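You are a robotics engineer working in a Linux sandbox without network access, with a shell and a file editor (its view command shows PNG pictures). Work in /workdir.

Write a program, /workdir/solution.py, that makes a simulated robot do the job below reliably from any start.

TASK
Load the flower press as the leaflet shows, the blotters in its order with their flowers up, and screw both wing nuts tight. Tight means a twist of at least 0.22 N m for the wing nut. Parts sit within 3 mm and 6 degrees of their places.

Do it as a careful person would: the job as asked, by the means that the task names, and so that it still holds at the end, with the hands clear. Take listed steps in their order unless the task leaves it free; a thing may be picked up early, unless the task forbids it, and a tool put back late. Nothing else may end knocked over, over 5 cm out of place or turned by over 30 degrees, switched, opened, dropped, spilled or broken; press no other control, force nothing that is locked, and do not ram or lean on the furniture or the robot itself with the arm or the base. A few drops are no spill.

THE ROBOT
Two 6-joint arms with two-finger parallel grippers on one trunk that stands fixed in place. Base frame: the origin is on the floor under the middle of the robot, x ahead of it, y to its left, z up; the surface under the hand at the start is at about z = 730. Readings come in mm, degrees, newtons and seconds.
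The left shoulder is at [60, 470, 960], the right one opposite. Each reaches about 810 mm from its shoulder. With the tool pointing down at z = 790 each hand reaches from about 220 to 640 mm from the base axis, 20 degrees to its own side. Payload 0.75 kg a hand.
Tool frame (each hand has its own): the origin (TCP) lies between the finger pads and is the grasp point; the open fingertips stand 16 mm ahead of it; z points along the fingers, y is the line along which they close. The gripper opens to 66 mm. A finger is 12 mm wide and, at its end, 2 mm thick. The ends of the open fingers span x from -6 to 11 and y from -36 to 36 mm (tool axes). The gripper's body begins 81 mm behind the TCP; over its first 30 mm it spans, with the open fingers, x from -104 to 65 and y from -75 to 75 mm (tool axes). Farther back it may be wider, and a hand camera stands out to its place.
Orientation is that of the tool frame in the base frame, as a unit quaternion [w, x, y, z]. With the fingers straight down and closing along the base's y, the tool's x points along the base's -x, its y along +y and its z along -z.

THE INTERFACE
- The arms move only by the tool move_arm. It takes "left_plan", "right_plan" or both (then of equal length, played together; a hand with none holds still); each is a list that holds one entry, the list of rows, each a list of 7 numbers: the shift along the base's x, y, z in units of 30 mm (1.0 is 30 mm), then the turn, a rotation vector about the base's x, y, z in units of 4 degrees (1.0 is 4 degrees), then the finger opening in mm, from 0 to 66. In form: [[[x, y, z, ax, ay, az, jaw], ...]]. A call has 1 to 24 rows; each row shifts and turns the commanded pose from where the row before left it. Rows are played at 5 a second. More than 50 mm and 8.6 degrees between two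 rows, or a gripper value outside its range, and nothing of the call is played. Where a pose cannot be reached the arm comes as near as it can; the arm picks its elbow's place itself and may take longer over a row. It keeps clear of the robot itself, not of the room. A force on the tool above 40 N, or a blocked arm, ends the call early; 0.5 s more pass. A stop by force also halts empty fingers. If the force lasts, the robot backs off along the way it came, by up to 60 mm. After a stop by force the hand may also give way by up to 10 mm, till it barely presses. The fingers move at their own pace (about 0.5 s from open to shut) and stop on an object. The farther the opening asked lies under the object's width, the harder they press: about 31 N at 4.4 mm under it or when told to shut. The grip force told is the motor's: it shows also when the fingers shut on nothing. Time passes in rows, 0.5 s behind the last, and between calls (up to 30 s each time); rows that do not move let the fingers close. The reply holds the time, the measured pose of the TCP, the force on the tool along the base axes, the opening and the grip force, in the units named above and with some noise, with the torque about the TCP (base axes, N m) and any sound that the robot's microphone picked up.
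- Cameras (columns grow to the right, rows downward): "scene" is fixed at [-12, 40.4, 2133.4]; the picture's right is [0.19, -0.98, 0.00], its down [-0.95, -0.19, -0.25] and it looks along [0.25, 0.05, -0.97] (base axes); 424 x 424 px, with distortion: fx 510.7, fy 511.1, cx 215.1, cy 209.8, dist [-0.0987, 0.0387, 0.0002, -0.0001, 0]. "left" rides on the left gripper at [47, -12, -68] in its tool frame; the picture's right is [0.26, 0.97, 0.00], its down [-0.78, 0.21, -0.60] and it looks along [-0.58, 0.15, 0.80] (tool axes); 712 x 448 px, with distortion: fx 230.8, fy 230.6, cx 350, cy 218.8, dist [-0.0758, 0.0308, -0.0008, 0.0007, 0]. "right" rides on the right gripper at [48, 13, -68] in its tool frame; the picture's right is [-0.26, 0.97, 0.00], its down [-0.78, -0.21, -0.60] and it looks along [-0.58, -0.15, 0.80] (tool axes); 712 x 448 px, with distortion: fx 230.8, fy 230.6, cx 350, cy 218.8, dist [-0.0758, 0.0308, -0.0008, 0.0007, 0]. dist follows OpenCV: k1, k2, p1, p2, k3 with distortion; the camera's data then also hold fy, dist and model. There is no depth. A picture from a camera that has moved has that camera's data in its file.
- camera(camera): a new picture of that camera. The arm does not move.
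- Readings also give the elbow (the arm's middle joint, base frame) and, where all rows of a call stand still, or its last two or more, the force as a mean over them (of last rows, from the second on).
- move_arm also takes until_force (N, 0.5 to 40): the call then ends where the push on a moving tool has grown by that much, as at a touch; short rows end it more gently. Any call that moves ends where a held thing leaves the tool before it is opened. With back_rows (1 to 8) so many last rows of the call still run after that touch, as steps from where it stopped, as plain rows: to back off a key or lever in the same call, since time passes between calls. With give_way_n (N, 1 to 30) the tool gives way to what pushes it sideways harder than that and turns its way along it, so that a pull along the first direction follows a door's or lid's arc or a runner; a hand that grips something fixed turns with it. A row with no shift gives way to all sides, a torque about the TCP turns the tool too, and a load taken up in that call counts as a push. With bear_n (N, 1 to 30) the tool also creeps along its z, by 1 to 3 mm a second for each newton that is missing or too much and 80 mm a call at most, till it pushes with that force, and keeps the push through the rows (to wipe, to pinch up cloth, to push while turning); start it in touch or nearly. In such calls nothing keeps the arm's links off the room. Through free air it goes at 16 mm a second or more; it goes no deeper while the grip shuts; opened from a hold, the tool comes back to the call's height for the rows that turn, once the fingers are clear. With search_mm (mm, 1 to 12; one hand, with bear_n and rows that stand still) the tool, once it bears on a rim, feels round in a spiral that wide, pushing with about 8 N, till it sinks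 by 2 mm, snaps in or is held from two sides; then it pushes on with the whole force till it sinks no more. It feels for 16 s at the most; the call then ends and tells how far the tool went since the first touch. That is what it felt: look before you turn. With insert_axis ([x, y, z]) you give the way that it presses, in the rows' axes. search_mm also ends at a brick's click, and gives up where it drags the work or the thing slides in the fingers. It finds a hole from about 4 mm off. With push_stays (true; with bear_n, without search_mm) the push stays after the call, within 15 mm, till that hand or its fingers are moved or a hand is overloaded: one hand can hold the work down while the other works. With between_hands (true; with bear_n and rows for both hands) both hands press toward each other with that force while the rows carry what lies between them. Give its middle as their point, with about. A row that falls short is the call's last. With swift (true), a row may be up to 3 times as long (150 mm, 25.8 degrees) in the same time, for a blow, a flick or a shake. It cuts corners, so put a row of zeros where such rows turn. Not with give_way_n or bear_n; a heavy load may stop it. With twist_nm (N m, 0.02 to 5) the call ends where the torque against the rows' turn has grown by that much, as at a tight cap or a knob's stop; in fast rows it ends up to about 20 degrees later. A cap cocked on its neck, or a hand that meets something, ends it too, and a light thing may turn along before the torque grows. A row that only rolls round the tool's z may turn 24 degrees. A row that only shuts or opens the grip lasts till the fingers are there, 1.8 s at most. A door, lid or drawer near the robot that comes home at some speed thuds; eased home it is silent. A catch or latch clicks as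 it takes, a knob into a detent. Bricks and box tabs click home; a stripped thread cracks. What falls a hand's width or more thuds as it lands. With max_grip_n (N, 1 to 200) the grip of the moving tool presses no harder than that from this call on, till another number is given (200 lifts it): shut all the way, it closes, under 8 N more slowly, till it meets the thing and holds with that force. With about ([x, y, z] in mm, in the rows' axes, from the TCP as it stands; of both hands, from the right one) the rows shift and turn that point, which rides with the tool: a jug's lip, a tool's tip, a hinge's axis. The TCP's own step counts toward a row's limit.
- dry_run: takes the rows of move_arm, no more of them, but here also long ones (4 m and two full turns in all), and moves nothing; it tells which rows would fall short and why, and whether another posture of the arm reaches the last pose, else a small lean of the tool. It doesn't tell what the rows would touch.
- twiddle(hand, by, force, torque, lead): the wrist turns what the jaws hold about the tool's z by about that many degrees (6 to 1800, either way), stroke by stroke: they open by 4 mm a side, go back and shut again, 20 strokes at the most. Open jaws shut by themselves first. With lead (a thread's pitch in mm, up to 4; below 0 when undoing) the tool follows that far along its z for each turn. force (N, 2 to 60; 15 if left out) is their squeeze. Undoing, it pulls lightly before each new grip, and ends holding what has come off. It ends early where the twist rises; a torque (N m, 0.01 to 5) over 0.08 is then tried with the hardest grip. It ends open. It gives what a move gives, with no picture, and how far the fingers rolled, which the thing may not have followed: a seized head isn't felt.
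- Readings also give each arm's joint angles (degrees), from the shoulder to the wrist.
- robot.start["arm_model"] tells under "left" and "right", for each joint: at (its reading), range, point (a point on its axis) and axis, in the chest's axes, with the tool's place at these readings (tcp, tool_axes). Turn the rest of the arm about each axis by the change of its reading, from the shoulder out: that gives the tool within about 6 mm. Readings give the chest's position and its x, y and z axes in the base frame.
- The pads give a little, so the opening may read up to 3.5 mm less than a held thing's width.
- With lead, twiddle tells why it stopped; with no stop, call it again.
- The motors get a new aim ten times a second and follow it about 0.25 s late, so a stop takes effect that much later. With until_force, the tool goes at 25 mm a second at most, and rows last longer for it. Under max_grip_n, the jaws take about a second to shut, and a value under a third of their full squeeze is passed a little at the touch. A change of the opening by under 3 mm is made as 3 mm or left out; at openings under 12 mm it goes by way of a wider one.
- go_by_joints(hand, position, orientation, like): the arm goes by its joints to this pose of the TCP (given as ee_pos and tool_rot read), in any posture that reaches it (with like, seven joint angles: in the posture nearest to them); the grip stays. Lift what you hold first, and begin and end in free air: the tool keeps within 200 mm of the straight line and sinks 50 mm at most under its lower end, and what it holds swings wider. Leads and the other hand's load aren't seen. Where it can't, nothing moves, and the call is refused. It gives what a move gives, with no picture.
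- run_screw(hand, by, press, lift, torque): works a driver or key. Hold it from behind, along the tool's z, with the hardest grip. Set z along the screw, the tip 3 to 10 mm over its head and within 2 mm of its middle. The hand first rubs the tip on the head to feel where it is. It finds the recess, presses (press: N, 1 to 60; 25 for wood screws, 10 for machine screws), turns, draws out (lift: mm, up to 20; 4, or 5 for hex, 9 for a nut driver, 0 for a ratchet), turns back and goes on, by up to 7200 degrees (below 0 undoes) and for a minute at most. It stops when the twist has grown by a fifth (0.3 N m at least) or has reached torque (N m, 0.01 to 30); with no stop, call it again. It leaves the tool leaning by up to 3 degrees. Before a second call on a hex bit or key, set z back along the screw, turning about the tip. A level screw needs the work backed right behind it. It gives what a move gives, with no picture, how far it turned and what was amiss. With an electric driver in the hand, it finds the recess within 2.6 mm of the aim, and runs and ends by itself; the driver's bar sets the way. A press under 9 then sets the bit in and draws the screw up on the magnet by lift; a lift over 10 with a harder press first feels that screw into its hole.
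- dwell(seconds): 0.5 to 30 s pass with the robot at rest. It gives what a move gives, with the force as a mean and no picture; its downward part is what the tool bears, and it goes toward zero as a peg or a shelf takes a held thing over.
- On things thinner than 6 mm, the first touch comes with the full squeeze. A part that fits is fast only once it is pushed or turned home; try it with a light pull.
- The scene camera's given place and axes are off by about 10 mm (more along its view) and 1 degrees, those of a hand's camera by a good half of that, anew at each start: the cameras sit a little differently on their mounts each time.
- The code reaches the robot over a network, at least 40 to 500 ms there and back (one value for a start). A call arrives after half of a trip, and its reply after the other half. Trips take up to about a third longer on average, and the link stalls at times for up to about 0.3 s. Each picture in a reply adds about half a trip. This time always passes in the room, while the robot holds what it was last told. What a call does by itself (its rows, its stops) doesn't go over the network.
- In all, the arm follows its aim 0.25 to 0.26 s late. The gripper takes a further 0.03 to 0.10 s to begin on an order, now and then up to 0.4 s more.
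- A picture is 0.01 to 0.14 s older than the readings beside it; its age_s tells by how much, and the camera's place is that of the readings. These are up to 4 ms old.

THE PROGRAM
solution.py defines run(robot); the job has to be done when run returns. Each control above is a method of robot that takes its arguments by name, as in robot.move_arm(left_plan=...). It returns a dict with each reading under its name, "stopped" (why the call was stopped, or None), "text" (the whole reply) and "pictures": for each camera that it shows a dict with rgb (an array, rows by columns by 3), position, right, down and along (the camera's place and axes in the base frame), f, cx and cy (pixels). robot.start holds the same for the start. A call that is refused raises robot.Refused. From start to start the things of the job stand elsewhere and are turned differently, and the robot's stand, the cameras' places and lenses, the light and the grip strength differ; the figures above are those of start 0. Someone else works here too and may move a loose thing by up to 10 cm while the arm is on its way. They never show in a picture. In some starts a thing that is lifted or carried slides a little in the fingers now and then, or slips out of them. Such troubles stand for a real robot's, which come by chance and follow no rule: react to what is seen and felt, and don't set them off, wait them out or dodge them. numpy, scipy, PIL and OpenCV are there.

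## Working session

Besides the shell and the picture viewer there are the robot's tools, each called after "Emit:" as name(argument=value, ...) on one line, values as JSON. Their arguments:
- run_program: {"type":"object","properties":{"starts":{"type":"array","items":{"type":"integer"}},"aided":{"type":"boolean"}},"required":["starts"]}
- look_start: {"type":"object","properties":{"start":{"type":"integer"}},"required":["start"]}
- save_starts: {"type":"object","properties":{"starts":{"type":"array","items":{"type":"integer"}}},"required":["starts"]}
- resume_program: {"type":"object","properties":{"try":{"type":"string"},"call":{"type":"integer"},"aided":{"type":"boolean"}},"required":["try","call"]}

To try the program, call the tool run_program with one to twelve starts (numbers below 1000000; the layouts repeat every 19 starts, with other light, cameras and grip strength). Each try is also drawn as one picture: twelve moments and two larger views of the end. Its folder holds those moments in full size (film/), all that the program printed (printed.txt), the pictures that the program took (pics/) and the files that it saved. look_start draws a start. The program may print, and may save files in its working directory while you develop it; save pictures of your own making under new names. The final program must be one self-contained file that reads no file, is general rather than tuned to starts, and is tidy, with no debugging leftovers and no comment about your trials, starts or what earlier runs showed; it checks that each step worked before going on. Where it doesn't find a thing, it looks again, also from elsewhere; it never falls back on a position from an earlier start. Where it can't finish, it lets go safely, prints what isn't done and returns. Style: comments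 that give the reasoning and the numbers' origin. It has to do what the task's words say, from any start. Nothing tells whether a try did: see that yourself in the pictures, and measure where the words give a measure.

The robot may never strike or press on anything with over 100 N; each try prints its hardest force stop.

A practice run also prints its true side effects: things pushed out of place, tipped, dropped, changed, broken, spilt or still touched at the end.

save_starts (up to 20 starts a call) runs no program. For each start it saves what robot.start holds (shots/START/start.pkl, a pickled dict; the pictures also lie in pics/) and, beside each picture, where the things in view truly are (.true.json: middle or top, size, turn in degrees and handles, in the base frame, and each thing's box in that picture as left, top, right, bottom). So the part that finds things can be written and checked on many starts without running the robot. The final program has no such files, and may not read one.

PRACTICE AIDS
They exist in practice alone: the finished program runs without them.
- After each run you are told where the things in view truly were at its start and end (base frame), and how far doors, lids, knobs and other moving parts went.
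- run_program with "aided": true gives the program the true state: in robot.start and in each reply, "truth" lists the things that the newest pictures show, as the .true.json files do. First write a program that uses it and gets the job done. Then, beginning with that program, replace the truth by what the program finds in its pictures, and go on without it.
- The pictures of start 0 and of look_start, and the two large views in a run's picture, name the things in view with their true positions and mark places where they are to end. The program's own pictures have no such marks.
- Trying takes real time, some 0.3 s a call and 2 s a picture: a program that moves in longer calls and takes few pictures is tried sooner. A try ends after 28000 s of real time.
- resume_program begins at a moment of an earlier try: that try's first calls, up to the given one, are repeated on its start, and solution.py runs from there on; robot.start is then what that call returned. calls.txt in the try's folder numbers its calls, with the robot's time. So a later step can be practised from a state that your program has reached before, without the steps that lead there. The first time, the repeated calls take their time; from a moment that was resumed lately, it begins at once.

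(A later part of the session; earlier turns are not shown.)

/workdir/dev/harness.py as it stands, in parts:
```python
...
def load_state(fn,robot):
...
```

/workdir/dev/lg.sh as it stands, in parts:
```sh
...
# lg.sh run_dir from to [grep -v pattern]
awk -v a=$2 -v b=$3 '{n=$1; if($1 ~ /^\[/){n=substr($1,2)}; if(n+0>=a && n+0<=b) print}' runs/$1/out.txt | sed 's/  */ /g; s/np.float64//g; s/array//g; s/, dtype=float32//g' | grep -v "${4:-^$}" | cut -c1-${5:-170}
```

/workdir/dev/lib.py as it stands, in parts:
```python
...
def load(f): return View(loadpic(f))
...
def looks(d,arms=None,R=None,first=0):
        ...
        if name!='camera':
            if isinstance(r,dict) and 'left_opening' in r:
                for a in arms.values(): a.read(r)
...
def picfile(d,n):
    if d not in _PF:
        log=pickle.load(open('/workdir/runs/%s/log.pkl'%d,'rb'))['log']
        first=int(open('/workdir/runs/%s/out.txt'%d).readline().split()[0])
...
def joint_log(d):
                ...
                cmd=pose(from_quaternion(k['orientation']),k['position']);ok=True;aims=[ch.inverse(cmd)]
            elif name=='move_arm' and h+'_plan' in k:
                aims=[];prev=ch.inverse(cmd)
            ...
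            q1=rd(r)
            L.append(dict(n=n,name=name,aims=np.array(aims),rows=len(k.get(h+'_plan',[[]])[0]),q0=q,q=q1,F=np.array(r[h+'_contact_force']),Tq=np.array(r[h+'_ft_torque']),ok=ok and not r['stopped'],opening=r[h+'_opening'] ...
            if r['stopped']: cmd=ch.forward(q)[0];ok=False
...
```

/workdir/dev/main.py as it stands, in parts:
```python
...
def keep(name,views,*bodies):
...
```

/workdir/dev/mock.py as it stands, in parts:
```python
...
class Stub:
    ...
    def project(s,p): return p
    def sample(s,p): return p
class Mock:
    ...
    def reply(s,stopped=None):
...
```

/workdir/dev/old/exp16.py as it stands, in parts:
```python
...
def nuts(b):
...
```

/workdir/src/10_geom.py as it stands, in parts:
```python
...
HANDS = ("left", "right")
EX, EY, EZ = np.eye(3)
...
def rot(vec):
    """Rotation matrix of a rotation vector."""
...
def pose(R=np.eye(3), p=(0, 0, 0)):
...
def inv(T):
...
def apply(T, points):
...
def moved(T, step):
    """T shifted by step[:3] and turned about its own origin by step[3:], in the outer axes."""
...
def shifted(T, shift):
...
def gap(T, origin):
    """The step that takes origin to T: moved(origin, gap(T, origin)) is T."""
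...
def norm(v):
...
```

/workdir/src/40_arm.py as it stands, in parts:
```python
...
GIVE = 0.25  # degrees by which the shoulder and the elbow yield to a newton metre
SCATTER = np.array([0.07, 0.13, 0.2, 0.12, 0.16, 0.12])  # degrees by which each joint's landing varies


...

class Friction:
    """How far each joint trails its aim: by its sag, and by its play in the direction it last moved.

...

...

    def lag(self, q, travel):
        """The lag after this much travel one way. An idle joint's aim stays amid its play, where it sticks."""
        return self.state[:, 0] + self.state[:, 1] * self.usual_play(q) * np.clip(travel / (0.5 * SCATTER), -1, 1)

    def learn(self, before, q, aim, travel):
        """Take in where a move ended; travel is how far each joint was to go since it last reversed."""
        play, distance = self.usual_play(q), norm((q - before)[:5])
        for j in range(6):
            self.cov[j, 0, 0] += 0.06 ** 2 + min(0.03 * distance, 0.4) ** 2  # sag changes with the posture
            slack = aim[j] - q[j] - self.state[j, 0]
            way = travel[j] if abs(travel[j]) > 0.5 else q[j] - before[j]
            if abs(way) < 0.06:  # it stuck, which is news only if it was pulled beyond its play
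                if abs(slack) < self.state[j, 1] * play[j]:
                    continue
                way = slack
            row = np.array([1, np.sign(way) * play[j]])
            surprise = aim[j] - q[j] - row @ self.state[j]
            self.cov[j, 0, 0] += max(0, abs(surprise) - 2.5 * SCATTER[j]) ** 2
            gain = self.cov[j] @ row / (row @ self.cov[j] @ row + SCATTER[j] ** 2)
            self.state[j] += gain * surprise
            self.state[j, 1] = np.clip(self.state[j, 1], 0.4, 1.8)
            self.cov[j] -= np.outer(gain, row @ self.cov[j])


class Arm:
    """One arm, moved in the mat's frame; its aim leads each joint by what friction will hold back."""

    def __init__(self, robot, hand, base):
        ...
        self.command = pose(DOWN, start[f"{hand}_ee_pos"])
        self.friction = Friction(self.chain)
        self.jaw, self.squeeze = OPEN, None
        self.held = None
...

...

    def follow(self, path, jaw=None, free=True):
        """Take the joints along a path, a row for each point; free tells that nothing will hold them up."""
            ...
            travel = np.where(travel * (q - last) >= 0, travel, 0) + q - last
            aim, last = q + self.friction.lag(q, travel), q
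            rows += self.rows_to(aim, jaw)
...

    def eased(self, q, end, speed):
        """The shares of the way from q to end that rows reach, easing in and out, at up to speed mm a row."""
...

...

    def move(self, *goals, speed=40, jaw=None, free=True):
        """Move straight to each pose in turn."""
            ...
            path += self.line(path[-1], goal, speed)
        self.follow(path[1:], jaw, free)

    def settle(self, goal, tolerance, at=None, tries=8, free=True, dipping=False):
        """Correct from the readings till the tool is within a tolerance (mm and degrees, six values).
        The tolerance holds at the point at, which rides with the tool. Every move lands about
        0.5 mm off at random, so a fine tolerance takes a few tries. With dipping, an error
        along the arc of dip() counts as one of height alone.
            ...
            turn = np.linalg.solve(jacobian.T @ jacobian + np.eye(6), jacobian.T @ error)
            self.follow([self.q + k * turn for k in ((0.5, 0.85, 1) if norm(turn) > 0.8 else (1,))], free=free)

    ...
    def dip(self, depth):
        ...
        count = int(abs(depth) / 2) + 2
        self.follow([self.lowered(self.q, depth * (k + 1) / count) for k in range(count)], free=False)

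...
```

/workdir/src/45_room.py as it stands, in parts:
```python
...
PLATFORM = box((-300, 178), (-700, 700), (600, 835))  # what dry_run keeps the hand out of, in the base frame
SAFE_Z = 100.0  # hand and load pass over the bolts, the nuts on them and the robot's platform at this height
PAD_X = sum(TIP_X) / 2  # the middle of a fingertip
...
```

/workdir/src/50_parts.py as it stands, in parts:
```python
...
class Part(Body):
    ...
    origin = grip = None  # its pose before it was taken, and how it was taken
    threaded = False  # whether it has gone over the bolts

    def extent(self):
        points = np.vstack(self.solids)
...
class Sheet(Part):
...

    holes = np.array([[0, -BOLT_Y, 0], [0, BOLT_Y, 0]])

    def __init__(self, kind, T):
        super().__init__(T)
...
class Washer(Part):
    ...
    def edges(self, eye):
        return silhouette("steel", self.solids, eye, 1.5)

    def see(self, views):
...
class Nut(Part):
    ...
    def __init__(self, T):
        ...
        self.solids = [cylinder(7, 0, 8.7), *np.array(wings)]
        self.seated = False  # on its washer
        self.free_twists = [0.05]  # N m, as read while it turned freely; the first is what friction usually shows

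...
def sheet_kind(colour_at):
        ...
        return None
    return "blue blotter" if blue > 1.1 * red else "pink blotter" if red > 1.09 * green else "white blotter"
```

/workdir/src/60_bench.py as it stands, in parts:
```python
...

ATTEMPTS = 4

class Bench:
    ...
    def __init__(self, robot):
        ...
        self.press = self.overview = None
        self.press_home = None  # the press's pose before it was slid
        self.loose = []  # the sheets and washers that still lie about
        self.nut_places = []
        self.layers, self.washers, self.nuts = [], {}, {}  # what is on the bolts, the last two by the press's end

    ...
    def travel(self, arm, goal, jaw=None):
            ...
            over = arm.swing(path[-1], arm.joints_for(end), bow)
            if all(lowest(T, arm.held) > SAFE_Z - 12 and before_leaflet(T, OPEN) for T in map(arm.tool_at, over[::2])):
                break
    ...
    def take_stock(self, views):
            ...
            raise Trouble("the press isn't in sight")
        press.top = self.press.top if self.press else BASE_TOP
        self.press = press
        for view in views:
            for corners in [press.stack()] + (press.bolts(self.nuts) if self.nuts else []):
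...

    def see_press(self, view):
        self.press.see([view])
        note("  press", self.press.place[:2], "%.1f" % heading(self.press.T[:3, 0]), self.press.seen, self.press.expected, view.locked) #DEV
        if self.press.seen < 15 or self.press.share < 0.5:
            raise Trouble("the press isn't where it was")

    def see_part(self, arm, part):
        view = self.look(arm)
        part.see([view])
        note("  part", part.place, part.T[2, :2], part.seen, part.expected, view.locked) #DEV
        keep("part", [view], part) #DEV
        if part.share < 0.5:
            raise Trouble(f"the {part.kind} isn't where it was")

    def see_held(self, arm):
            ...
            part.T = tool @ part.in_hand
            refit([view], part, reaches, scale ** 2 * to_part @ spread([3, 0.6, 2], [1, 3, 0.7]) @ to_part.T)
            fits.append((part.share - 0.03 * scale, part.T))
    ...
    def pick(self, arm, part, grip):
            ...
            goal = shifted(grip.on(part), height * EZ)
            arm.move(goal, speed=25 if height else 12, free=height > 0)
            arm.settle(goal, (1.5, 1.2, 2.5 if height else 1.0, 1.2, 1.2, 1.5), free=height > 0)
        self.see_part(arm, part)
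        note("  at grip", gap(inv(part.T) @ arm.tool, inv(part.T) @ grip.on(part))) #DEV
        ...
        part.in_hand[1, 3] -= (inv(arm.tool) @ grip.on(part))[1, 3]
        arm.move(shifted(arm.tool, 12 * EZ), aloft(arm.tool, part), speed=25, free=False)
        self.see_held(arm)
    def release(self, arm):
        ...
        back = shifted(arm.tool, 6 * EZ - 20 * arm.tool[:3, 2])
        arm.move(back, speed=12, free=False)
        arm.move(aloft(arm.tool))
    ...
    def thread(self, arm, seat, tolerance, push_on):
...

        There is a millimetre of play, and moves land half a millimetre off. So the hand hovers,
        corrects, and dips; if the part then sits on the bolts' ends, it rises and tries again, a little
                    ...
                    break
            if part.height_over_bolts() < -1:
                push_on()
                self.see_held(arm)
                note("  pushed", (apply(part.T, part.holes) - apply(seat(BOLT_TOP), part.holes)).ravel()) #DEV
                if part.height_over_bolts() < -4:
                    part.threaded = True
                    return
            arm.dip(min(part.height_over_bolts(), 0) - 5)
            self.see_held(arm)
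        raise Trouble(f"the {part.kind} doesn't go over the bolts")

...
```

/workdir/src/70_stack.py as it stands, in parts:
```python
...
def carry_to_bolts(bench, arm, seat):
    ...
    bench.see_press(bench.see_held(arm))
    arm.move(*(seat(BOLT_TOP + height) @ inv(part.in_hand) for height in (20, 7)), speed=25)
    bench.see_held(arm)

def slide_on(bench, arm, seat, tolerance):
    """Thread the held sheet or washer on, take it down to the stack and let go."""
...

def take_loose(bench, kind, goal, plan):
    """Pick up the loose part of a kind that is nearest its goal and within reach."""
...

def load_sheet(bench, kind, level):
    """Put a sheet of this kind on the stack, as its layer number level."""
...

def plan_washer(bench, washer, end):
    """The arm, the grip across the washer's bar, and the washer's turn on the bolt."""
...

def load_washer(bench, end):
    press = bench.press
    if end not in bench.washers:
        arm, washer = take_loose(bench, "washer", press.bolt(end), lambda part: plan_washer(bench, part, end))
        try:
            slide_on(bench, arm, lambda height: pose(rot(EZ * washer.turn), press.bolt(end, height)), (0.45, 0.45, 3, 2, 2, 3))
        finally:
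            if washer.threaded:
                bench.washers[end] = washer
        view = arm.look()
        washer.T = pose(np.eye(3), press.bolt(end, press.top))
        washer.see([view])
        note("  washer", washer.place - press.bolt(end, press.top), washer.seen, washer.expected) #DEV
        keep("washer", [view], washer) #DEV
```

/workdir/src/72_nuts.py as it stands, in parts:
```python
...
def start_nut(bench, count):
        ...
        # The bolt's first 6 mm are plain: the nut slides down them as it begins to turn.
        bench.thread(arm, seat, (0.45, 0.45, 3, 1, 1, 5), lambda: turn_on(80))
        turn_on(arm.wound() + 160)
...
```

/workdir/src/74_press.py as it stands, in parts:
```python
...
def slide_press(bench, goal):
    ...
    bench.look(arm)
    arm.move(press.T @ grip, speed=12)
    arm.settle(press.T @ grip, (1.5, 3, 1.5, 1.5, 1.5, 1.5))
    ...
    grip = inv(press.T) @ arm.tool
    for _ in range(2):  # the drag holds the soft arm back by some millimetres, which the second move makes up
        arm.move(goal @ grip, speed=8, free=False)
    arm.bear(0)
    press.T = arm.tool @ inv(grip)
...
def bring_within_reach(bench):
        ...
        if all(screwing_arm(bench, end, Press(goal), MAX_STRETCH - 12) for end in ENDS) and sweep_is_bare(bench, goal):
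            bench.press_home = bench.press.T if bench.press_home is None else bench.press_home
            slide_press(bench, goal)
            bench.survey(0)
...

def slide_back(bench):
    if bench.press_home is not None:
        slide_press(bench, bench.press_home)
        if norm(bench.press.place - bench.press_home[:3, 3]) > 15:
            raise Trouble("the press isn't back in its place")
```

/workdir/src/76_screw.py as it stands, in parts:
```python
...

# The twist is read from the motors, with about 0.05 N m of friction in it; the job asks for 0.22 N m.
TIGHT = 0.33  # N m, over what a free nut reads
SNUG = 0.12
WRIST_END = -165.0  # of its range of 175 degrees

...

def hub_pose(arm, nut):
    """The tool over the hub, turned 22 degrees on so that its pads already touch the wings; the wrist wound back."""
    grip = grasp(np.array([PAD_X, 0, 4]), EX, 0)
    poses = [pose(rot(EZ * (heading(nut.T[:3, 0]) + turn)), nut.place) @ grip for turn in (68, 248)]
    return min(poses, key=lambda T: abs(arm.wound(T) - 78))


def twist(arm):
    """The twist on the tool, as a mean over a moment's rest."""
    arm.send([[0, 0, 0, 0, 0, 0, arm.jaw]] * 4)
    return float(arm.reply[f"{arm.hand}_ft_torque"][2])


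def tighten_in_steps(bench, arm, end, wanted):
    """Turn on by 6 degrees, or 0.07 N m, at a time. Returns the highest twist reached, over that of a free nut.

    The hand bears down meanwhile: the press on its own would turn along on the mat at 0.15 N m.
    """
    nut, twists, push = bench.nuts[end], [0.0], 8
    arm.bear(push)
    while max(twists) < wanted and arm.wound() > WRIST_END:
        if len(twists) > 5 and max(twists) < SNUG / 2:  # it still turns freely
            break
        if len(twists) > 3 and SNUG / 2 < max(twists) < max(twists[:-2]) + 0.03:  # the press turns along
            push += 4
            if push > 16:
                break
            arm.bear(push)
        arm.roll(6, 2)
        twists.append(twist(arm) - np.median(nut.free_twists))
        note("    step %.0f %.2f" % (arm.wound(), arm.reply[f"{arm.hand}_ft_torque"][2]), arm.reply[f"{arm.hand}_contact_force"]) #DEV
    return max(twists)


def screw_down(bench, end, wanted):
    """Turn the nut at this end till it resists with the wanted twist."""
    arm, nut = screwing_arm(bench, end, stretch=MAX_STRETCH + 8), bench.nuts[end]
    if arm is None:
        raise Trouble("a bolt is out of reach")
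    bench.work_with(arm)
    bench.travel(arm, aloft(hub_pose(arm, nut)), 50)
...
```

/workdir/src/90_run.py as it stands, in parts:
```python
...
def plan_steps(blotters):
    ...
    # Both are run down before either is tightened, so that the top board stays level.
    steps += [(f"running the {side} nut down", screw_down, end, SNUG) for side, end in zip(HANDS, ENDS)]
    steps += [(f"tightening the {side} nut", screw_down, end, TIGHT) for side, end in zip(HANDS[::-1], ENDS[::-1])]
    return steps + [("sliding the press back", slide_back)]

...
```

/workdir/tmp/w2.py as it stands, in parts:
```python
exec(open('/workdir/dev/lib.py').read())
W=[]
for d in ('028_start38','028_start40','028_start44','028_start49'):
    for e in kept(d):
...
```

```bash
cd /workdir && cat > tmp/t1.py <<'E'
exec(open('/workdir/dev/lib.py').read())
def dump(d,state,h,end,ns):
    log=pickle.load(open('runs/%s/log.pkl'%d,'rb'))['log']
    b=load_state('runs/%s/s%02d.pkl'%(d,state),None);arm=b.arms[HANDS.index(h)];s=''
    for n in ns:
        name,k,r=log[n-1]
        if name!='move_arm': continue
        arm.read(r);rows=np.array(k[h+'_plan'][0]);rz=rows[:,5].sum()*4;dz=rows[:,2].sum()*30
        if abs(rz)>4 and abs(rz)<10: continue
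        s+='[%d %s z%.1f F%.0f T%.2f o%.1f] '%(n,'r%.0f'%rz if abs(rz)>10 else 'd%.0f'%dz if abs(dz)>.1 else '',(arm.tool[2,3]-74),r[h+'_contact_force'][2],r[h+'_ft_torque'][2],r[h+'_opening'])
    print(d[-2:],h,s)
dump('028_start38',17,'left',-1,range(1053,1076));dump('028_start38',18,'left',1,range(1085,1099));dump('028_start44',17,'right',-1,range(964,1002));dump('028_start44',18,'left',1,range(1014,1029))
E
python3 tmp/t1.py
```

```text
38 left [1053  z4.5 F6 T0.01 o12.5] [1054 d-15 z4.4 F14 T-0.01 o12.4] [1056  z4.2 F14 T0.19 o12.5] [1058  z4.1 F15 T0.17 o12.6] [1060  z4.0 F13 T0.20 o12.6] [1061 d-7 z3.6 F19 T0.09 o12.6] [1063  z3.6 F19 T0.25 o12.7] [1065  z3.5 F18 T0.33 o12.7] [1067  z3.4 F17 T0.32 o12.8] [1069  z3.3 F18 T0.37 o12.8] [1071  z1.6 F16 T0.32 o13.4] [1073  z1.4 F17 T0.43 o14.0] [1074 d28 z1.5 F3 T0.21 o13.4] [1075  z0.2 F-1 T-0.05 o50.5] 
38 left [1085  z3.0 F2 T0.04 o12.4] [1086 d-10 z3.0 F16 T-0.04 o12.4] [1088  z2.8 F13 T0.12 o12.6] [1090  z2.8 F14 T0.17 o12.7] [1092  z2.6 F16 T0.23 o12.8] [1094  z2.6 F14 T0.28 o13.0] [1096  z2.5 F16 T0.39 o13.0] [1097 d16 z2.6 F-0 T0.12 o12.8] [1098  z2.2 F-0 T-0.01 o49.8] 
44 right [964  z2.0 F8 T0.01 o12.6] [965 d-15 z0.6 F13 T-0.01 o12.6] [967  z0.2 F14 T-0.01 o12.6] [969  z0.0 F13 T0.08 o12.6] [971  z-0.1 F15 T0.04 o12.6] [973  z-0.1 F14 T0.06 o12.6] [975  z-0.1 F13 T0.05 o12.6] [976 d21 z0.1 F0 T0.02 o12.6] [977  z0.9 F1 T-0.02 o50.3] [978 r180 z-0.9 F-1 T0.03 o50.3] [980 d13 z0.9 F-3 T0.01 o50.3] [981 d3 z4.9 F-2 T-0.01 o50.3] [982  z5.5 F1 T0.03 o12.6] [983 d-31 z5.0 F13 T0.04 o12.6] [984 r-180 z2.1 F2 T-0.06 o12.6] [985 d-7 z2.0 F9 T-0.09 o12.6] [987  z1.9 F2 T0.12 o12.6] [989  z2.0 F2 T0.16 o12.6] [991  z1.9 F3 T0.23 o12.9] [993  z1.9 F3 T0.22 o12.9] [995  z1.7 F8 T0.34 o12.9] [997  z1.4 F7 T0.31 o12.9]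 [999  z1.4 F2 T0.38 o13.3] [1000 d22 z5.5 F-0 T0.12 o12.6] [1001  z6.4 F-2 T-0.03 o49.6] 
44 left [1014 d-1 z4.1 F1 T0.00 o49.6] [1015  z3.3 F3 T-0.04 o12.6] [1016 d-15 z3.1 F15 T0.00 o12.6] [1018  z2.5 F14 T0.21 o12.9] [1020  z1.1 F12 T0.24 o12.9] [1022  z1.0 F12 T0.30 o12.9] [1024  z1.0 F13 T0.33 o12.9] [1026  z0.8 F11 T0.38 o13.3] [1027 d21 z0.9 F3 T0.23 o12.9] [1028  z1.2 F-1 T0.02 o50.0] 
```

```bash
cd /workdir && for d in 38 40 44 49; do grep "leaflet\|on top\| washer \[" runs/028_start$d/out.txt | sed 's/np.float64//; s/array//g; s/, dtype=float32//g; s/  */ /g; s/\(0\.[0-9][0-9]\)[0-9]*/\1/g; s/ blotter//g; s/on top//' | cut -d' ' -f2- | cut -c1-70| tr '\n' ';'; echo; awk '/=====/{printf "%s:%d ",$3,h; h=0} / hover/{h++} END{print ""}' runs/028_start$d/out.txt; done; grep -h "press \[" runs/028_start4[09]/out.txt | awk '{print $(NF-2),$(NF-1)}' | tr '\n' ',' | cut -c1-300;  grep -h "held" runs/028_start*/out.txt | awk '$NF=="False"' | wc -l
```

```text
leaflet left None (0.32, ([-0.01, nan, -0.02]), ([-0.1 , nan, 0.07]));leaflet right ['white', 'pink', 'blue'] (0.36, ([-0.02, 0.21, -0.02]),; card ((0.0), ([170.69, 124.3 , 74.48])); white ((0.95), ([217.81, 201.95, 176.89])); card ((0.0), ([169.72, 123.52, 74.19])); pink ((0.68), ([211.91, 149.73, 146.46])); card ((0.0), ([144.37, 103.66, 63.01])); blue ((0.66), ([140.48, 170.46, 192.45])); card ((0.0), ([163.14, 118.58, 71.09])); top board ((0.73), ([190.79, 144.74, 92.65]));washer [-1.19 0.26 -0.13] 38 48;washer [-0.8 -0.3 -0.15] 35 47;
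0:0 1:0 2:1 3:3 4:2 5:4 6:1 7:1 8:1 9:1 10:1 11:3 12:0 13:1 14:1 15:0 16:0 17:0 18:0 
leaflet left ['white', 'pink', 'blue'] (0.36, ([-0.03, 0.15, -0.03]), ; card ((0.0), ([147.05, 105.34, 62.81])); pink ((0.93), ([197.57, 180.89, 157.31])); card ((0.0), ([154.74, 111.62, 66.19])); pink ((0.64), ([188.45, 131.26, 127.85])); card ((0.0), ([137.17, 96.71, 57.94])); blue ((0.68), ([110.85, 136.26, 154.32])); card ((0.0), ([139.68, 99.45, 59.14])); top board ((0.64), ([164.19, 122.38, 79.48]));
0:0 1:0 2:1 3:1 4:1 5:1 6:1 7:1 8:1 9:1 
leaflet left ['white', 'pink', 'blue'] (0.37, ([-0.02, 0.16, -0.02]), ; card ((0.0), ([141.49, 99.93, 60.26])); white ((0.95), ([219.14, 204.24, 177.01])); card ((0.0), ([144.76, 102.31, 61.65])); pink ((0.66), ([243.62, 175.33, 168.72])); card ((0.0), ([155.86, 112.29, 67.57])); blue ((0.68), ([103.33, 124.8 , 144.95])); card ((0.0), ([137.14, 96.79, 58.01])); top board ((0.71), ([184.47, 140.33, 92.01]));washer [-1.17 0.64 -0.18] 39 48;washer [ 0.23 0.81 -0.15] 37 48;
0:0 1:0 2:2 3:1 4:1 5:1 6:1 7:1 8:1 9:1 10:1 11:1 12:0 13:1 14:4 15:0 16:0 17:0 18:0 
leaflet left ['white', 'pink', 'blue'] (0.37, ([-0.01, 0.18, -0.02]), ; card ((0.0), ([143.21, 104.38, 61.89])); white ((0.93), ([232.43, 250.14, 221.47])); card ((0.0), ([157.51, 116.12, 69.09])); pink ((0.73), ([232.86, 177.95, 173.89])); card ((0.0), ([157.24, 117.39, 72.02])); blue ((0.66), ([117.36, 140.9 , 159.62])); card ((0.0), ([159.16, 117.15, 70.16])); top board ((0.68), ([191.92, 149.76, 99.5 ]));washer [ 0.09 -0.42 -0.03] 37 47;
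0:0 1:0 2:1 3:1 4:2 5:1 6:1 7:1 8:1 9:4 10:2 
39 54,43 53,38 41,28 31,29 32,22 23,22 22,30 32,27 28,47 57,59 76,46 49,48 52,46 50,24 26,24 26,19 20,51 52,
0
```

```bash
cd /workdir && ls -la runs/*/survey.pkl | awk '{print $5,$9}' | head -20; ls -t tmp/*.py | head -14; grep -l "survey.pkl" tmp/*.py dev/*.py dev/old/*.py; grep -h -B3 -A6 "survey.pkl" $(grep -l "survey.pkl" tmp/*.py | head -1) | head -30
```

```text
61253483 runs/026_start19/survey.pkl
61253485 runs/026_start20/survey.pkl
61253484 runs/026_start21/survey.pkl
61253482 runs/026_start22/survey.pkl
61253479 runs/026_start23/survey.pkl
61253484 runs/026_start24/survey.pkl
61253483 runs/026_start25/survey.pkl
61253483 runs/026_start26/survey.pkl
61253484 runs/026_start27/survey.pkl
61253481 runs/026_start28/survey.pkl
61253484 runs/027_start29/survey.pkl
61253484 runs/027_start30/survey.pkl
61253481 runs/027_start32/survey.pkl
61253484 runs/027_start33/survey.pkl
61253483 runs/027_start34/survey.pkl
61253484 runs/027_start37/survey.pkl
tmp/t1.py
tmp/w2.py
tmp/w1.py
tmp/f3.py
tmp/f2.py
tmp/f1.py
tmp/n4.py
tmp/n3.py
tmp/n2.py
tmp/n1.py
tmp/d11.py
tmp/d10.py
tmp/d9.py
tmp/d8.py
tmp/d10.py
tmp/d11.py
tmp/d3.py
    a=crop(v,p,22,110);b=a.astype(np.float32)[:,:,::-1];bl=blueness(b)
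    return np.hstack([a,cv2.applyColorMap((np.clip((bl-.5)/.5,0,1)*255).astype(np.uint8),cv2.COLORMAP_JET)])
for s,d in DS.items():
    D=load_state(d+'/data.pkl',None);V=[v for n in D['nuts'] for v in n[2]]+load_state(d+'/survey.pkl',None)
    for e in (-1,1):
        p=np.array([-105,e*115,10.]);v=min([v for v in V if v.shows(p)],key=lambda v:norm(v.eye-p));ims.append(two(v,p))
for n,v,T,B in load_state('runs/016_start1/views.pkl',None)[:17]: ims.append(two(v,B[0].place))
sheet(ims,7,'tmp/a.png')
```

```bash
cd /workdir && cat > tmp/k1.py <<'E'
exec(open('/workdir/dev/lib.py').read())
note=lambda *a:None
for f in sorted(glob.glob('runs/*/survey.pkl')):
    V=load_state(f,None);o=Overview(V);s=f[14:16]
    for name,p in(('w',(-41.5,-280)),('p',(124.5,-280)),('b',(-41.5,280)),('c',(41.5,280))):
        k=sheet_kind(lambda pts:o.at(o.rgb,pts+[*p,10]));r,g,b=sheet_kind.dbg[1]
        s+=' | %s %s %.2f %.2f'%(name,(k or '-')[0],(r-2*g+b)/g,(b-r)/g)
    print(s)
E
python3 tmp/k1.py
```

```text
19 | w w -0.15 -0.11 | p p 0.31 -0.39 | b b -0.06 0.31 | c c -0.03 -0.78
20 | w w -0.08 -0.10 | p p 0.30 -0.35 | b b -0.03 0.31 | c c 0.00 -0.82
21 | w w -0.08 -0.16 | p p 0.35 -0.41 | b b -0.03 0.34 | c c 0.00 -0.82
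22 | w w -0.05 0.05 | p p 0.11 -0.17 | b b 0.00 0.31 | c c -0.04 -0.79
23 | w w -0.08 -0.17 | p p 0.34 -0.42 | b b -0.02 0.38 | c c -0.02 -0.78
24 | w w -0.05 -0.15 | p p 0.32 -0.39 | b b -0.03 0.30 | c c -0.05 -0.75
25 | w w -0.11 -0.05 | p p 0.28 -0.37 | b b -0.06 0.32 | c c -0.03 -0.80
26 | w w -0.06 -0.04 | p p 0.32 -0.36 | b b -0.01 0.36 | c c 0.00 -0.79
27 | w w -0.12 -0.12 | p p 0.26 -0.35 | b b -0.03 0.31 | c c 0.01 -0.83
28 | w w -0.08 -0.14 | p p 0.32 -0.40 | b b -0.06 0.32 | c c -0.02 -0.79
29 | w w -0.09 -0.16 | p p 0.32 -0.39 | b b -0.04 0.32 | c c -0.01 -0.81
30 | w w -0.09 -0.11 | p p 0.28 -0.35 | b b -0.05 0.31 | c c -0.06 -0.76
32 | w w -0.08 -0.17 | p p 0.34 -0.42 | b b -0.05 0.32 | c c -0.02 -0.78
33 | w w -0.16 -0.03 | p p 0.27 -0.35 | b b -0.03 0.32 | c c -0.03 -0.78
34 | w w -0.06 -0.14 | p p 0.37 -0.42 | b b -0.05 0.34 | c c -0.02 -0.79
37 | w w -0.10 -0.16 | p p 0.30 -0.39 | b b -0.04 0.32 | c c -0.01 -0.80
```

```bash
cd /workdir && cp -r src tmp/src_028 && cat > dev/ed.py <<'E'
def sub(f,a,b,n=1):
    f='/workdir/src/'+f if '/' not in f else f
    s=open(f).read();assert s.count(a)==n,(f,a,s.count(a));open(f,'w').write(s.replace(a,b))
def between(f,a,b,new):
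    f='/workdir/src/'+f if '/' not in f else f
    s=open(f).read();i=s.index(a);j=s.index(b,i) if b else len(s);open(f,'w').write(s[:i]+new+s[j:])
E
python3 - <<'E'
exec(open('dev/ed.py').read())
A='40_arm.py'
sub(A,'''SCATTER = np.array([0.07, 0.13, 0.2, 0.12, 0.16, 0.12])  # degrees by which each joint's landing varies
''','')
between(A,'class Friction:','class Arm:','')
sub(A,'''        self.friction = Friction(self.chain)
''','')
between(A,'    def follow(self','    def eased','''    def lag(self, q, travel):
        """By how many degrees each joint trails its aim after this much travel one way.

        That is its sag under the arm's weight, and its play, which friction gives it; both were fitted to
        commands against readings, and grow with the levers. An idle joint is aimed amid its play, where it sticks.
        """
        T, jacobian = self.chain.forward(q)
        reach = norm((apply(T, self.chain.wrist_in_tool) - self.chain.shoulder)[:2])
        sag = np.array([0, -0.00237 * reach, -0.0015 * abs(np.degrees(jacobian[2, 2])), 0, 0, 0])
        play = np.array([0.13, 0.00175 * reach, 0.42, 0.19, 0.19, 0.19])
        return sag + play * np.clip(travel / 0.08, -1, 1)

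    def follow(self, path, jaw=None):
        """Take the joints along a path, a row for each point."""
        rows, travel, last = [], np.zeros(6), self.q
        for q in path:
            travel, last = np.where(travel * (q - last) >= 0, travel, 0) + q - last, q
            rows += self.rows_to(q + self.lag(q, travel), jaw)
        why = self.send(rows)
        if why:
            raise Trouble(f"the {self.hand} arm was stopped: {why}")

''')
sub(A,'speed=40, jaw=None, free=True):','speed=40, jaw=None):')
sub(A,'self.follow(path[1:], jaw, free)','self.follow(path[1:], jaw)')
sub(A,'tries=8, free=True, dipping','tries=8, dipping')
sub(A,'else (1,))], free=free)','else (1,))])')
sub(A,'for k in range(count)], free=False)','for k in range(count)])')
sub(A,'self.friction.lag(','self.lag(')
sub(A,'        0.5 mm off at random','        a millimetre off at random')
sub('45_room.py','SAFE_Z = 100.0','SAFE_Z = 105.0')
P='50_parts.py'
sub(P,'''        return silhouette("steel", self.solids, eye, 1.5)
''','''        """Its top face alone, amid the chamfers: the sides mirror what is round them."""
        kind, points, tangents, outward = circle("steel", 2.6 * EZ, 3.5, 12)
        return [circle("steel", 2.5 * EZ, 10.75, 40), (kind, points, tangents, -outward)]
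''')
sub(P,'''    return "blue blotter" if blue > 1.1 * red else "pink blotter" if red > 1.09 * green else "white blotter"
''','''    if blue - red > 0.17 * green:
        return "blue blotter"
    return "pink blotter" if red + blue > 2.04 * green else "white blotter"  # warm light doesn't make white pink
''')
sub(P,'''    threaded = False  # whether it has gone over the bolts
''','''    threaded = False  # whether it has gone over the bolts
    sure_depth = 2.8  # below the bolts' ends; by then it is sure to be on them
''')
sub(P,'''    holes = np.array([[0, -BOLT_Y, 0], [0, BOLT_Y, 0]])
''','''    holes = np.array([[0, -BOLT_Y, 0], [0, BOLT_Y, 0]])
    sure_depth = 4.0
''')
B='60_bench.py'
sub(B,'ATTEMPTS = 4','ATTEMPTS = 6')
sub(B,'SAFE_Z - 12','SAFE_Z - 8')
sub(B,"self.press_home = None  # the press's pose before it was slid","self.press_home = None  # the press's pose at the start")
sub(B,'''        press.top = self.press.top if self.press else BASE_TOP
        self.press = press
''','''        if self.press is None:
            self.press_home = press.T
        else:
            press.top = self.press.top
        self.press = press
''')
sub(B,'''        view = self.look(arm)
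        part.see([view])
''','''        view, before = self.look(arm), part.T
        part.see([view])
''')
sub(B,'''        if part.share < 0.5:
            raise Trouble(f"the {part.kind} isn't where it was")''','''        if part.expected < 20:  # the fingers hide it
            part.T = before
        elif part.share < 0.5:
            raise Trouble(f"the {part.kind} isn't where it was")''')
sub(B,'spread([3, 0.6, 2], [1, 3, 0.7])','spread([2, 0.6, 1], [1, 3, 0.7])')
sub(B,'''            arm.move(goal, speed=25 if height else 12, free=height > 0)
            arm.settle(goal, (1.5, 1.2, 2.5 if height else 1.0, 1.2, 1.2, 1.5), free=height > 0)
''','''            arm.move(goal, speed=25 if height else 12)
            arm.settle(goal, (1.5, 1.5, 3 if height else 1.5, 1.2, 1.2, 2))
        if goal[2, 3] > (part.T @ grip.T)[2, 3] + 1:  # it lies so low that the fingertips have to touch the floor
            arm.dip(arm.tool[2, 3] - goal[2, 3] + 2.5)
''')
sub(B,'speed=25, free=False)','speed=25)')
sub(B,'speed=12, free=False)','speed=12)')
sub(B,'''There is a millimetre of play, and moves land half a millimetre off.''','''There is a millimetre of play, and moves land as far off.''')
sub(B,'''            if part.height_over_bolts() < -1:
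                push_on()''','''            if part.height_over_bolts() < -1:
                push_on()''')
sub(B,'if part.height_over_bolts() < -4:','if part.height_over_bolts() < -part.sure_depth:')
sub(B,'''            arm.dip(min(part.height_over_bolts(), 0) - 5)
            self.see_held(arm)
''','''            arm.dip(min(part.height_over_bolts(), 0) - 5)
            self.see_press(self.see_held(arm), glimpse=True)
''')
sub(B,'''    def see_press(self, view):
        self.press.see([view])
''','''    def see_press(self, view, glimpse=False):
        """Fit the press anew. In a glimpse, too little of it may show for that."""
        before = self.press.T
        self.press.see([view])
''')
sub(B,'''        if self.press.seen < 15 or self.press.share < 0.5:
''','''        if glimpse and self.press.expected < 20:
            self.press.T = before
        elif self.press.seen < 10 or self.press.share < 0.5:
''')
S='70_stack.py'
between(S,'def slide_on','def take_loose','')
between(S,'def load_sheet','def plan_washer','''def slide_on_sheet(bench, arm):
    """Thread the held sheet on, take it down to the stack and let go."""
    sheet, press = arm.held, bench.press
    seat = sheet_seat(press, sheet)

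    def lower(height, speed):
        # The fingertips stand out below the sheet; they pass beside the stack, but would land on the base.
        arm.move(tips_over(seat(height) @ inv(sheet.in_hand), arm.opening, BASE_TOP + 0.7), speed=speed)

    carry_to_bolts(bench, arm, seat)
    bench.thread(arm, seat, (0.7, 0.7, 2.5, 0.7, 1, 0.45), lambda: lower(BOLT_TOP - 9, 6))
    bench.layers.append(sheet)
    press.top += sheet.thick
    lower(press.top - sheet.thick, 8)
    bench.see_held(arm)
    note("  bottom", sheet.place[2] - press.top + sheet.thick) #DEV
    bench.release(arm)


def kind_on_top(press, view):
    top = shifted(press.T, press.top * EZ)
    if view.shows(apply(top, box_corners((22, 44), 0, 0)), press).all():
        return sheet_kind(lambda points: view.sample(view.project(apply(top, points))))
    return None


def load_sheet(bench, kind, level):
    """Put a sheet of this kind on the stack, as its layer number level."""
    press, views = bench.press, bench.overview.views
    if len(bench.layers) == level:
        arm, _ = take_loose(bench, kind, press.place, lambda part: plan_sheet(bench, part))
        slide_on_sheet(bench, arm)
        views = [arm.look()]
    note("  on top", [kind_on_top(press, view) for view in views], sheet_kind.dbg) #DEV
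    if kind not in (kind_on_top(press, view) for view in views):
        raise Trouble(f"the {kind} isn't on top of the stack")


''')
between(S,'def load_washer',None,'''def load_washer(bench, end):
    """Put a washer over the bolt at one end. It is let go there: it would jam if the hand led it down."""
    press, views = bench.press, bench.overview.views

    def seat(height):
        return pose(rot(EZ * washer.turn), press.bolt(end, height))

    def push_on():
        if washer.height_over_bolts() > -3:
            arm.dip(washer.height_over_bolts() + 4.5)

    if end not in bench.washers:
        arm, washer = take_loose(bench, "washer", press.bolt(end), lambda part: plan_washer(bench, part, end))
        carry_to_bolts(bench, arm, seat)
        bench.thread(arm, seat, (0.6, 0.6, 3, 2, 2, 3), push_on)
        bench.washers.add(end)
        bench.release(arm)
        views = [arm.look()]
    seated = Washer(pose(np.eye(3), press.bolt(end, press.top)))
    seated.see(views)
    note("  washer", seated.place - press.bolt(end, press.top), seated.seen, seated.expected) #DEV
    keep("washer", views, seated) #DEV
    if seated.share < 0.4 or norm(seated.place - press.bolt(end, press.top)) > 3:
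        if len(bench.washers) + sum(part.kind == "washer" for part in bench.loose) > 2:
            bench.washers.remove(end)
        raise Trouble("the washer isn't on the top board")


''')
sub(B,'''        self.layers, self.washers, self.nuts = [], {}, {}  # what is on the bolts, the last two by the press's end''',
'''        self.layers, self.washers, self.nuts = [], set(), {}  # what is on the bolts, the last two by the press's end''')
sub('72_nuts.py','(0.45, 0.45, 3, 1, 1, 5)','(0.6, 0.6, 3, 1, 1, 5)')
R='74_press.py'
sub(R,'''    for _ in range(2):  # the drag holds the soft arm back by some millimetres, which the second move makes up
        arm.move(goal @ grip, speed=8, free=False)
''','''    arm.move(goal @ grip, speed=8)
    # The drag holds the soft arm back by some millimetres; aim that much farther.
    arm.move(moved(goal @ grip, gap(goal @ grip, arm.tool) * [1, 1, 0, 0, 0, 1]), speed=8)
''')
sub(R,'''            bench.press_home = bench.press.T if bench.press_home is None else bench.press_home
''','')
between(R,'def slide_back',None,'''def slide_back(bench):
    """Bring the press back to where it stood at the start, if the way is free."""
    for _ in range(3):
        astray = gap(bench.press_home, bench.press.T)
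        if (norm(astray[:2]) < 2 and abs(astray[5]) < 1.5) or not sweep_is_bare(bench, bench.press_home):
            return
        slide_press(bench, bench.press_home)


''')
W='76_screw.py'
between(W,'# The twist is read','WRIST_END','''# The twist is read from the motors, with 0.05 N m of friction and 0.04 of noise in it; the job asks for 0.22 N m.
TIGHT = 0.32  # N m, over what a free nut reads
SNUG = 0.12
''')
between(W,'def hub_pose',None,'''def hub_pose(arm, nut):
    """The tool over the hub, turned 22 degrees on so that its pads already touch the wings; the wrist wound back."""
    grip = grasp(np.array([PAD_X, 0, 4.3]), EX, 0)
    poses = [pose(rot(EZ * (heading(nut.T[:3, 0]) + turn)), nut.place) @ grip for turn in (68, 248)]
    return min(poses, key=lambda T: abs(arm.wound(T) - 78))


def twist(arm):
    """The twist on the tool, as a mean over a moment's rest."""
    arm.send([[0, 0, 0, 0, 0, 0, arm.jaw]] * 4)
    return float(arm.reply[f"{arm.hand}_ft_torque"][2])


def run_down(arm, nut):
    """Half a turn, or less if the nut meets its washer. A light push keeps the thread from lifting the press."""
    arm.bear(1)
    wound = arm.wound() #DEV
    nut.seated = bool(arm.roll(min(180, arm.wound() - WRIST_END), 14, twist_nm=SNUG))
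    if not nut.seated:
        nut.free_twists.append(twist(arm))
    note("  stroke", "%.0f" % (wound - arm.wound()), nut.seated, arm.reply[f"{arm.hand}_ft_torque"][2], arm.reply[f"{arm.hand}_contact_force"], "tips %.1f" % (arm.tool[2, 3] - 74)) #DEV


def tighten(arm, nut, washer_top):
    """Turn on by 6 degrees at a time, which adds some 0.05 N m, till two readings in a row say that it is tight.

    The hand bears down meanwhile, or the press would turn along on the mat. That may make the fingers slip
    down the hub; on the washer their friction would pass for twist, so they then have to take hold anew.
    """
    twists, push = [0.0, 0.0], 4
    arm.bear(push)
    while arm.wound() > WRIST_END and push < 14:
        arm.roll(6, 2)
        twists.append(twist(arm) - np.median(nut.free_twists))
        note("    step %.0f %.2f" % (arm.wound(), arm.reply[f"{arm.hand}_ft_torque"][2]), arm.reply[f"{arm.hand}_contact_force"], "tips %.1f" % (arm.tool[2, 3] - 74)) #DEV
        if arm.tool[2, 3] - TIP_Z < washer_top + 1:
            break
        now = np.mean(twists[-2:])
        if now >= TIGHT:
            nut.tight = True
            break
        if len(twists) > 7 and now < SNUG / 2:  # it still turns freely
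            nut.seated = False
            break
        if len(twists) > 5 and SNUG < now < np.mean(twists[-5:-3]) + 0.03:  # the press turns along
            push += 3
            arm.bear(push)


def screw_down(bench, end, finish):
    """Turn the nut at this end down to its washer and, to finish, tight."""
    arm, nut = screwing_arm(bench, end, stretch=MAX_STRETCH + 8), bench.nuts[end]
    if arm is None:
        raise Trouble("a bolt is out of reach")
    bench.work_with(arm)
    bench.travel(arm, aloft(hub_pose(arm, nut)), 50)
    arm.restate()
    see_on_bolt(bench, arm, end)
    arm.move(shifted(hub_pose(arm, nut), 25 * EZ))
    see_on_bolt(bench, arm, end)
    arm.move(hub_pose(arm, nut), speed=10)
    nut.tight = False
    for _ in range(24):  # 5 mm of thread take 11 strokes
        see_on_bolt(bench, arm, end)
        if nut.tight if finish else nut.seated:
            bench.travel(arm, aloft(arm.tool))
            return
        arm.roll(arm.wound() - arm.wound(hub_pose(arm, nut)), 22)
        arm.settle(hub_pose(arm, nut), (1.2, 1.5, 1.5, 1.5, 1.5, 6))
        arm.grip(0, 31)
        if not 9 < arm.opening < 18:
            raise Trouble("the fingers missed the wing nut's hub")
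        wound = arm.wound()
        if nut.seated:
            tighten(arm, nut, bench.press.top + Washer.THICK)
        else:
            run_down(arm, nut)
        turned = wound - arm.wound()
        nut.T = pose(rot(EZ * (heading(nut.T[:3, 0]) - turned)), nut.place - turned / 360 * EZ)
        arm.bear(0)
        arm.grip(50)
        if arm.adrift:
            arm.restate()
    raise Trouble("the wing nut doesn't get tight")


''')
sub(P,"        self.seated = False  # on its washer\n","        self.seated = self.tight = False  # on its washer\n")
sub('90_run.py','''screw_down, end, SNUG) for''','screw_down, end, False) for')
sub('90_run.py','''screw_down, end, TIGHT) for side, end in zip(HANDS[::-1], ENDS[::-1])]
''','''screw_down, end, True) for side, end in zip(HANDS[::-1], ENDS[::-1])]
    steps += [("checking that the right nut is still tight", screw_down, ENDS[1], True)]
''')
E
sed -n '/^def see_on_bolt/,/^def hub_pose/p' src/76_screw.py | head -3; grep -n "free=" src/*.py
```

```text
def see_on_bolt(bench, arm, end):
    """Fit the nut on its bolt, starting from the turn that it should have."""
    nut, view = bench.nuts[end], bench.look(arm)
```

```bash
cd /workdir; ls; cat build.sh; wc -l src/*; ls dev; ls runs | tail -5
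```

```text
__pycache__
build.sh
dev
pics
runs
shots
solution.py
src
start0
tmp
#!/bin/bash
# build.sh            : final solution.py (src without #DEV lines)
# build.sh dev files  : src + harness + dev files
cd /workdir
if [ $# -eq 0 ]; then cat src/*.py | grep -v '#DEV' > solution.py; else cat src/*.py dev/harness.py "$@" > solution.py; fi
python3 -m py_compile solution.py && wc -l solution.py
   105 src/10_geom.py
   307 src/20_vision.py
    95 src/25_mat.py
    60 src/30_chain.py
    97 src/35_calib.py
   279 src/40_arm.py
    74 src/45_room.py
   214 src/50_parts.py
    92 src/52_overview.py
    57 src/55_leaflet.py
   272 src/60_bench.py
   160 src/70_stack.py
   201 src/72_nuts.py
    74 src/74_press.py
   114 src/76_screw.py
    33 src/90_run.py
  2234 total
ed.py
harness.py
kin.py
lg.sh
lib.py
main.py
mock.py
old
plot.py
027_start37
028_start38
028_start40
028_start44
028_start49
```

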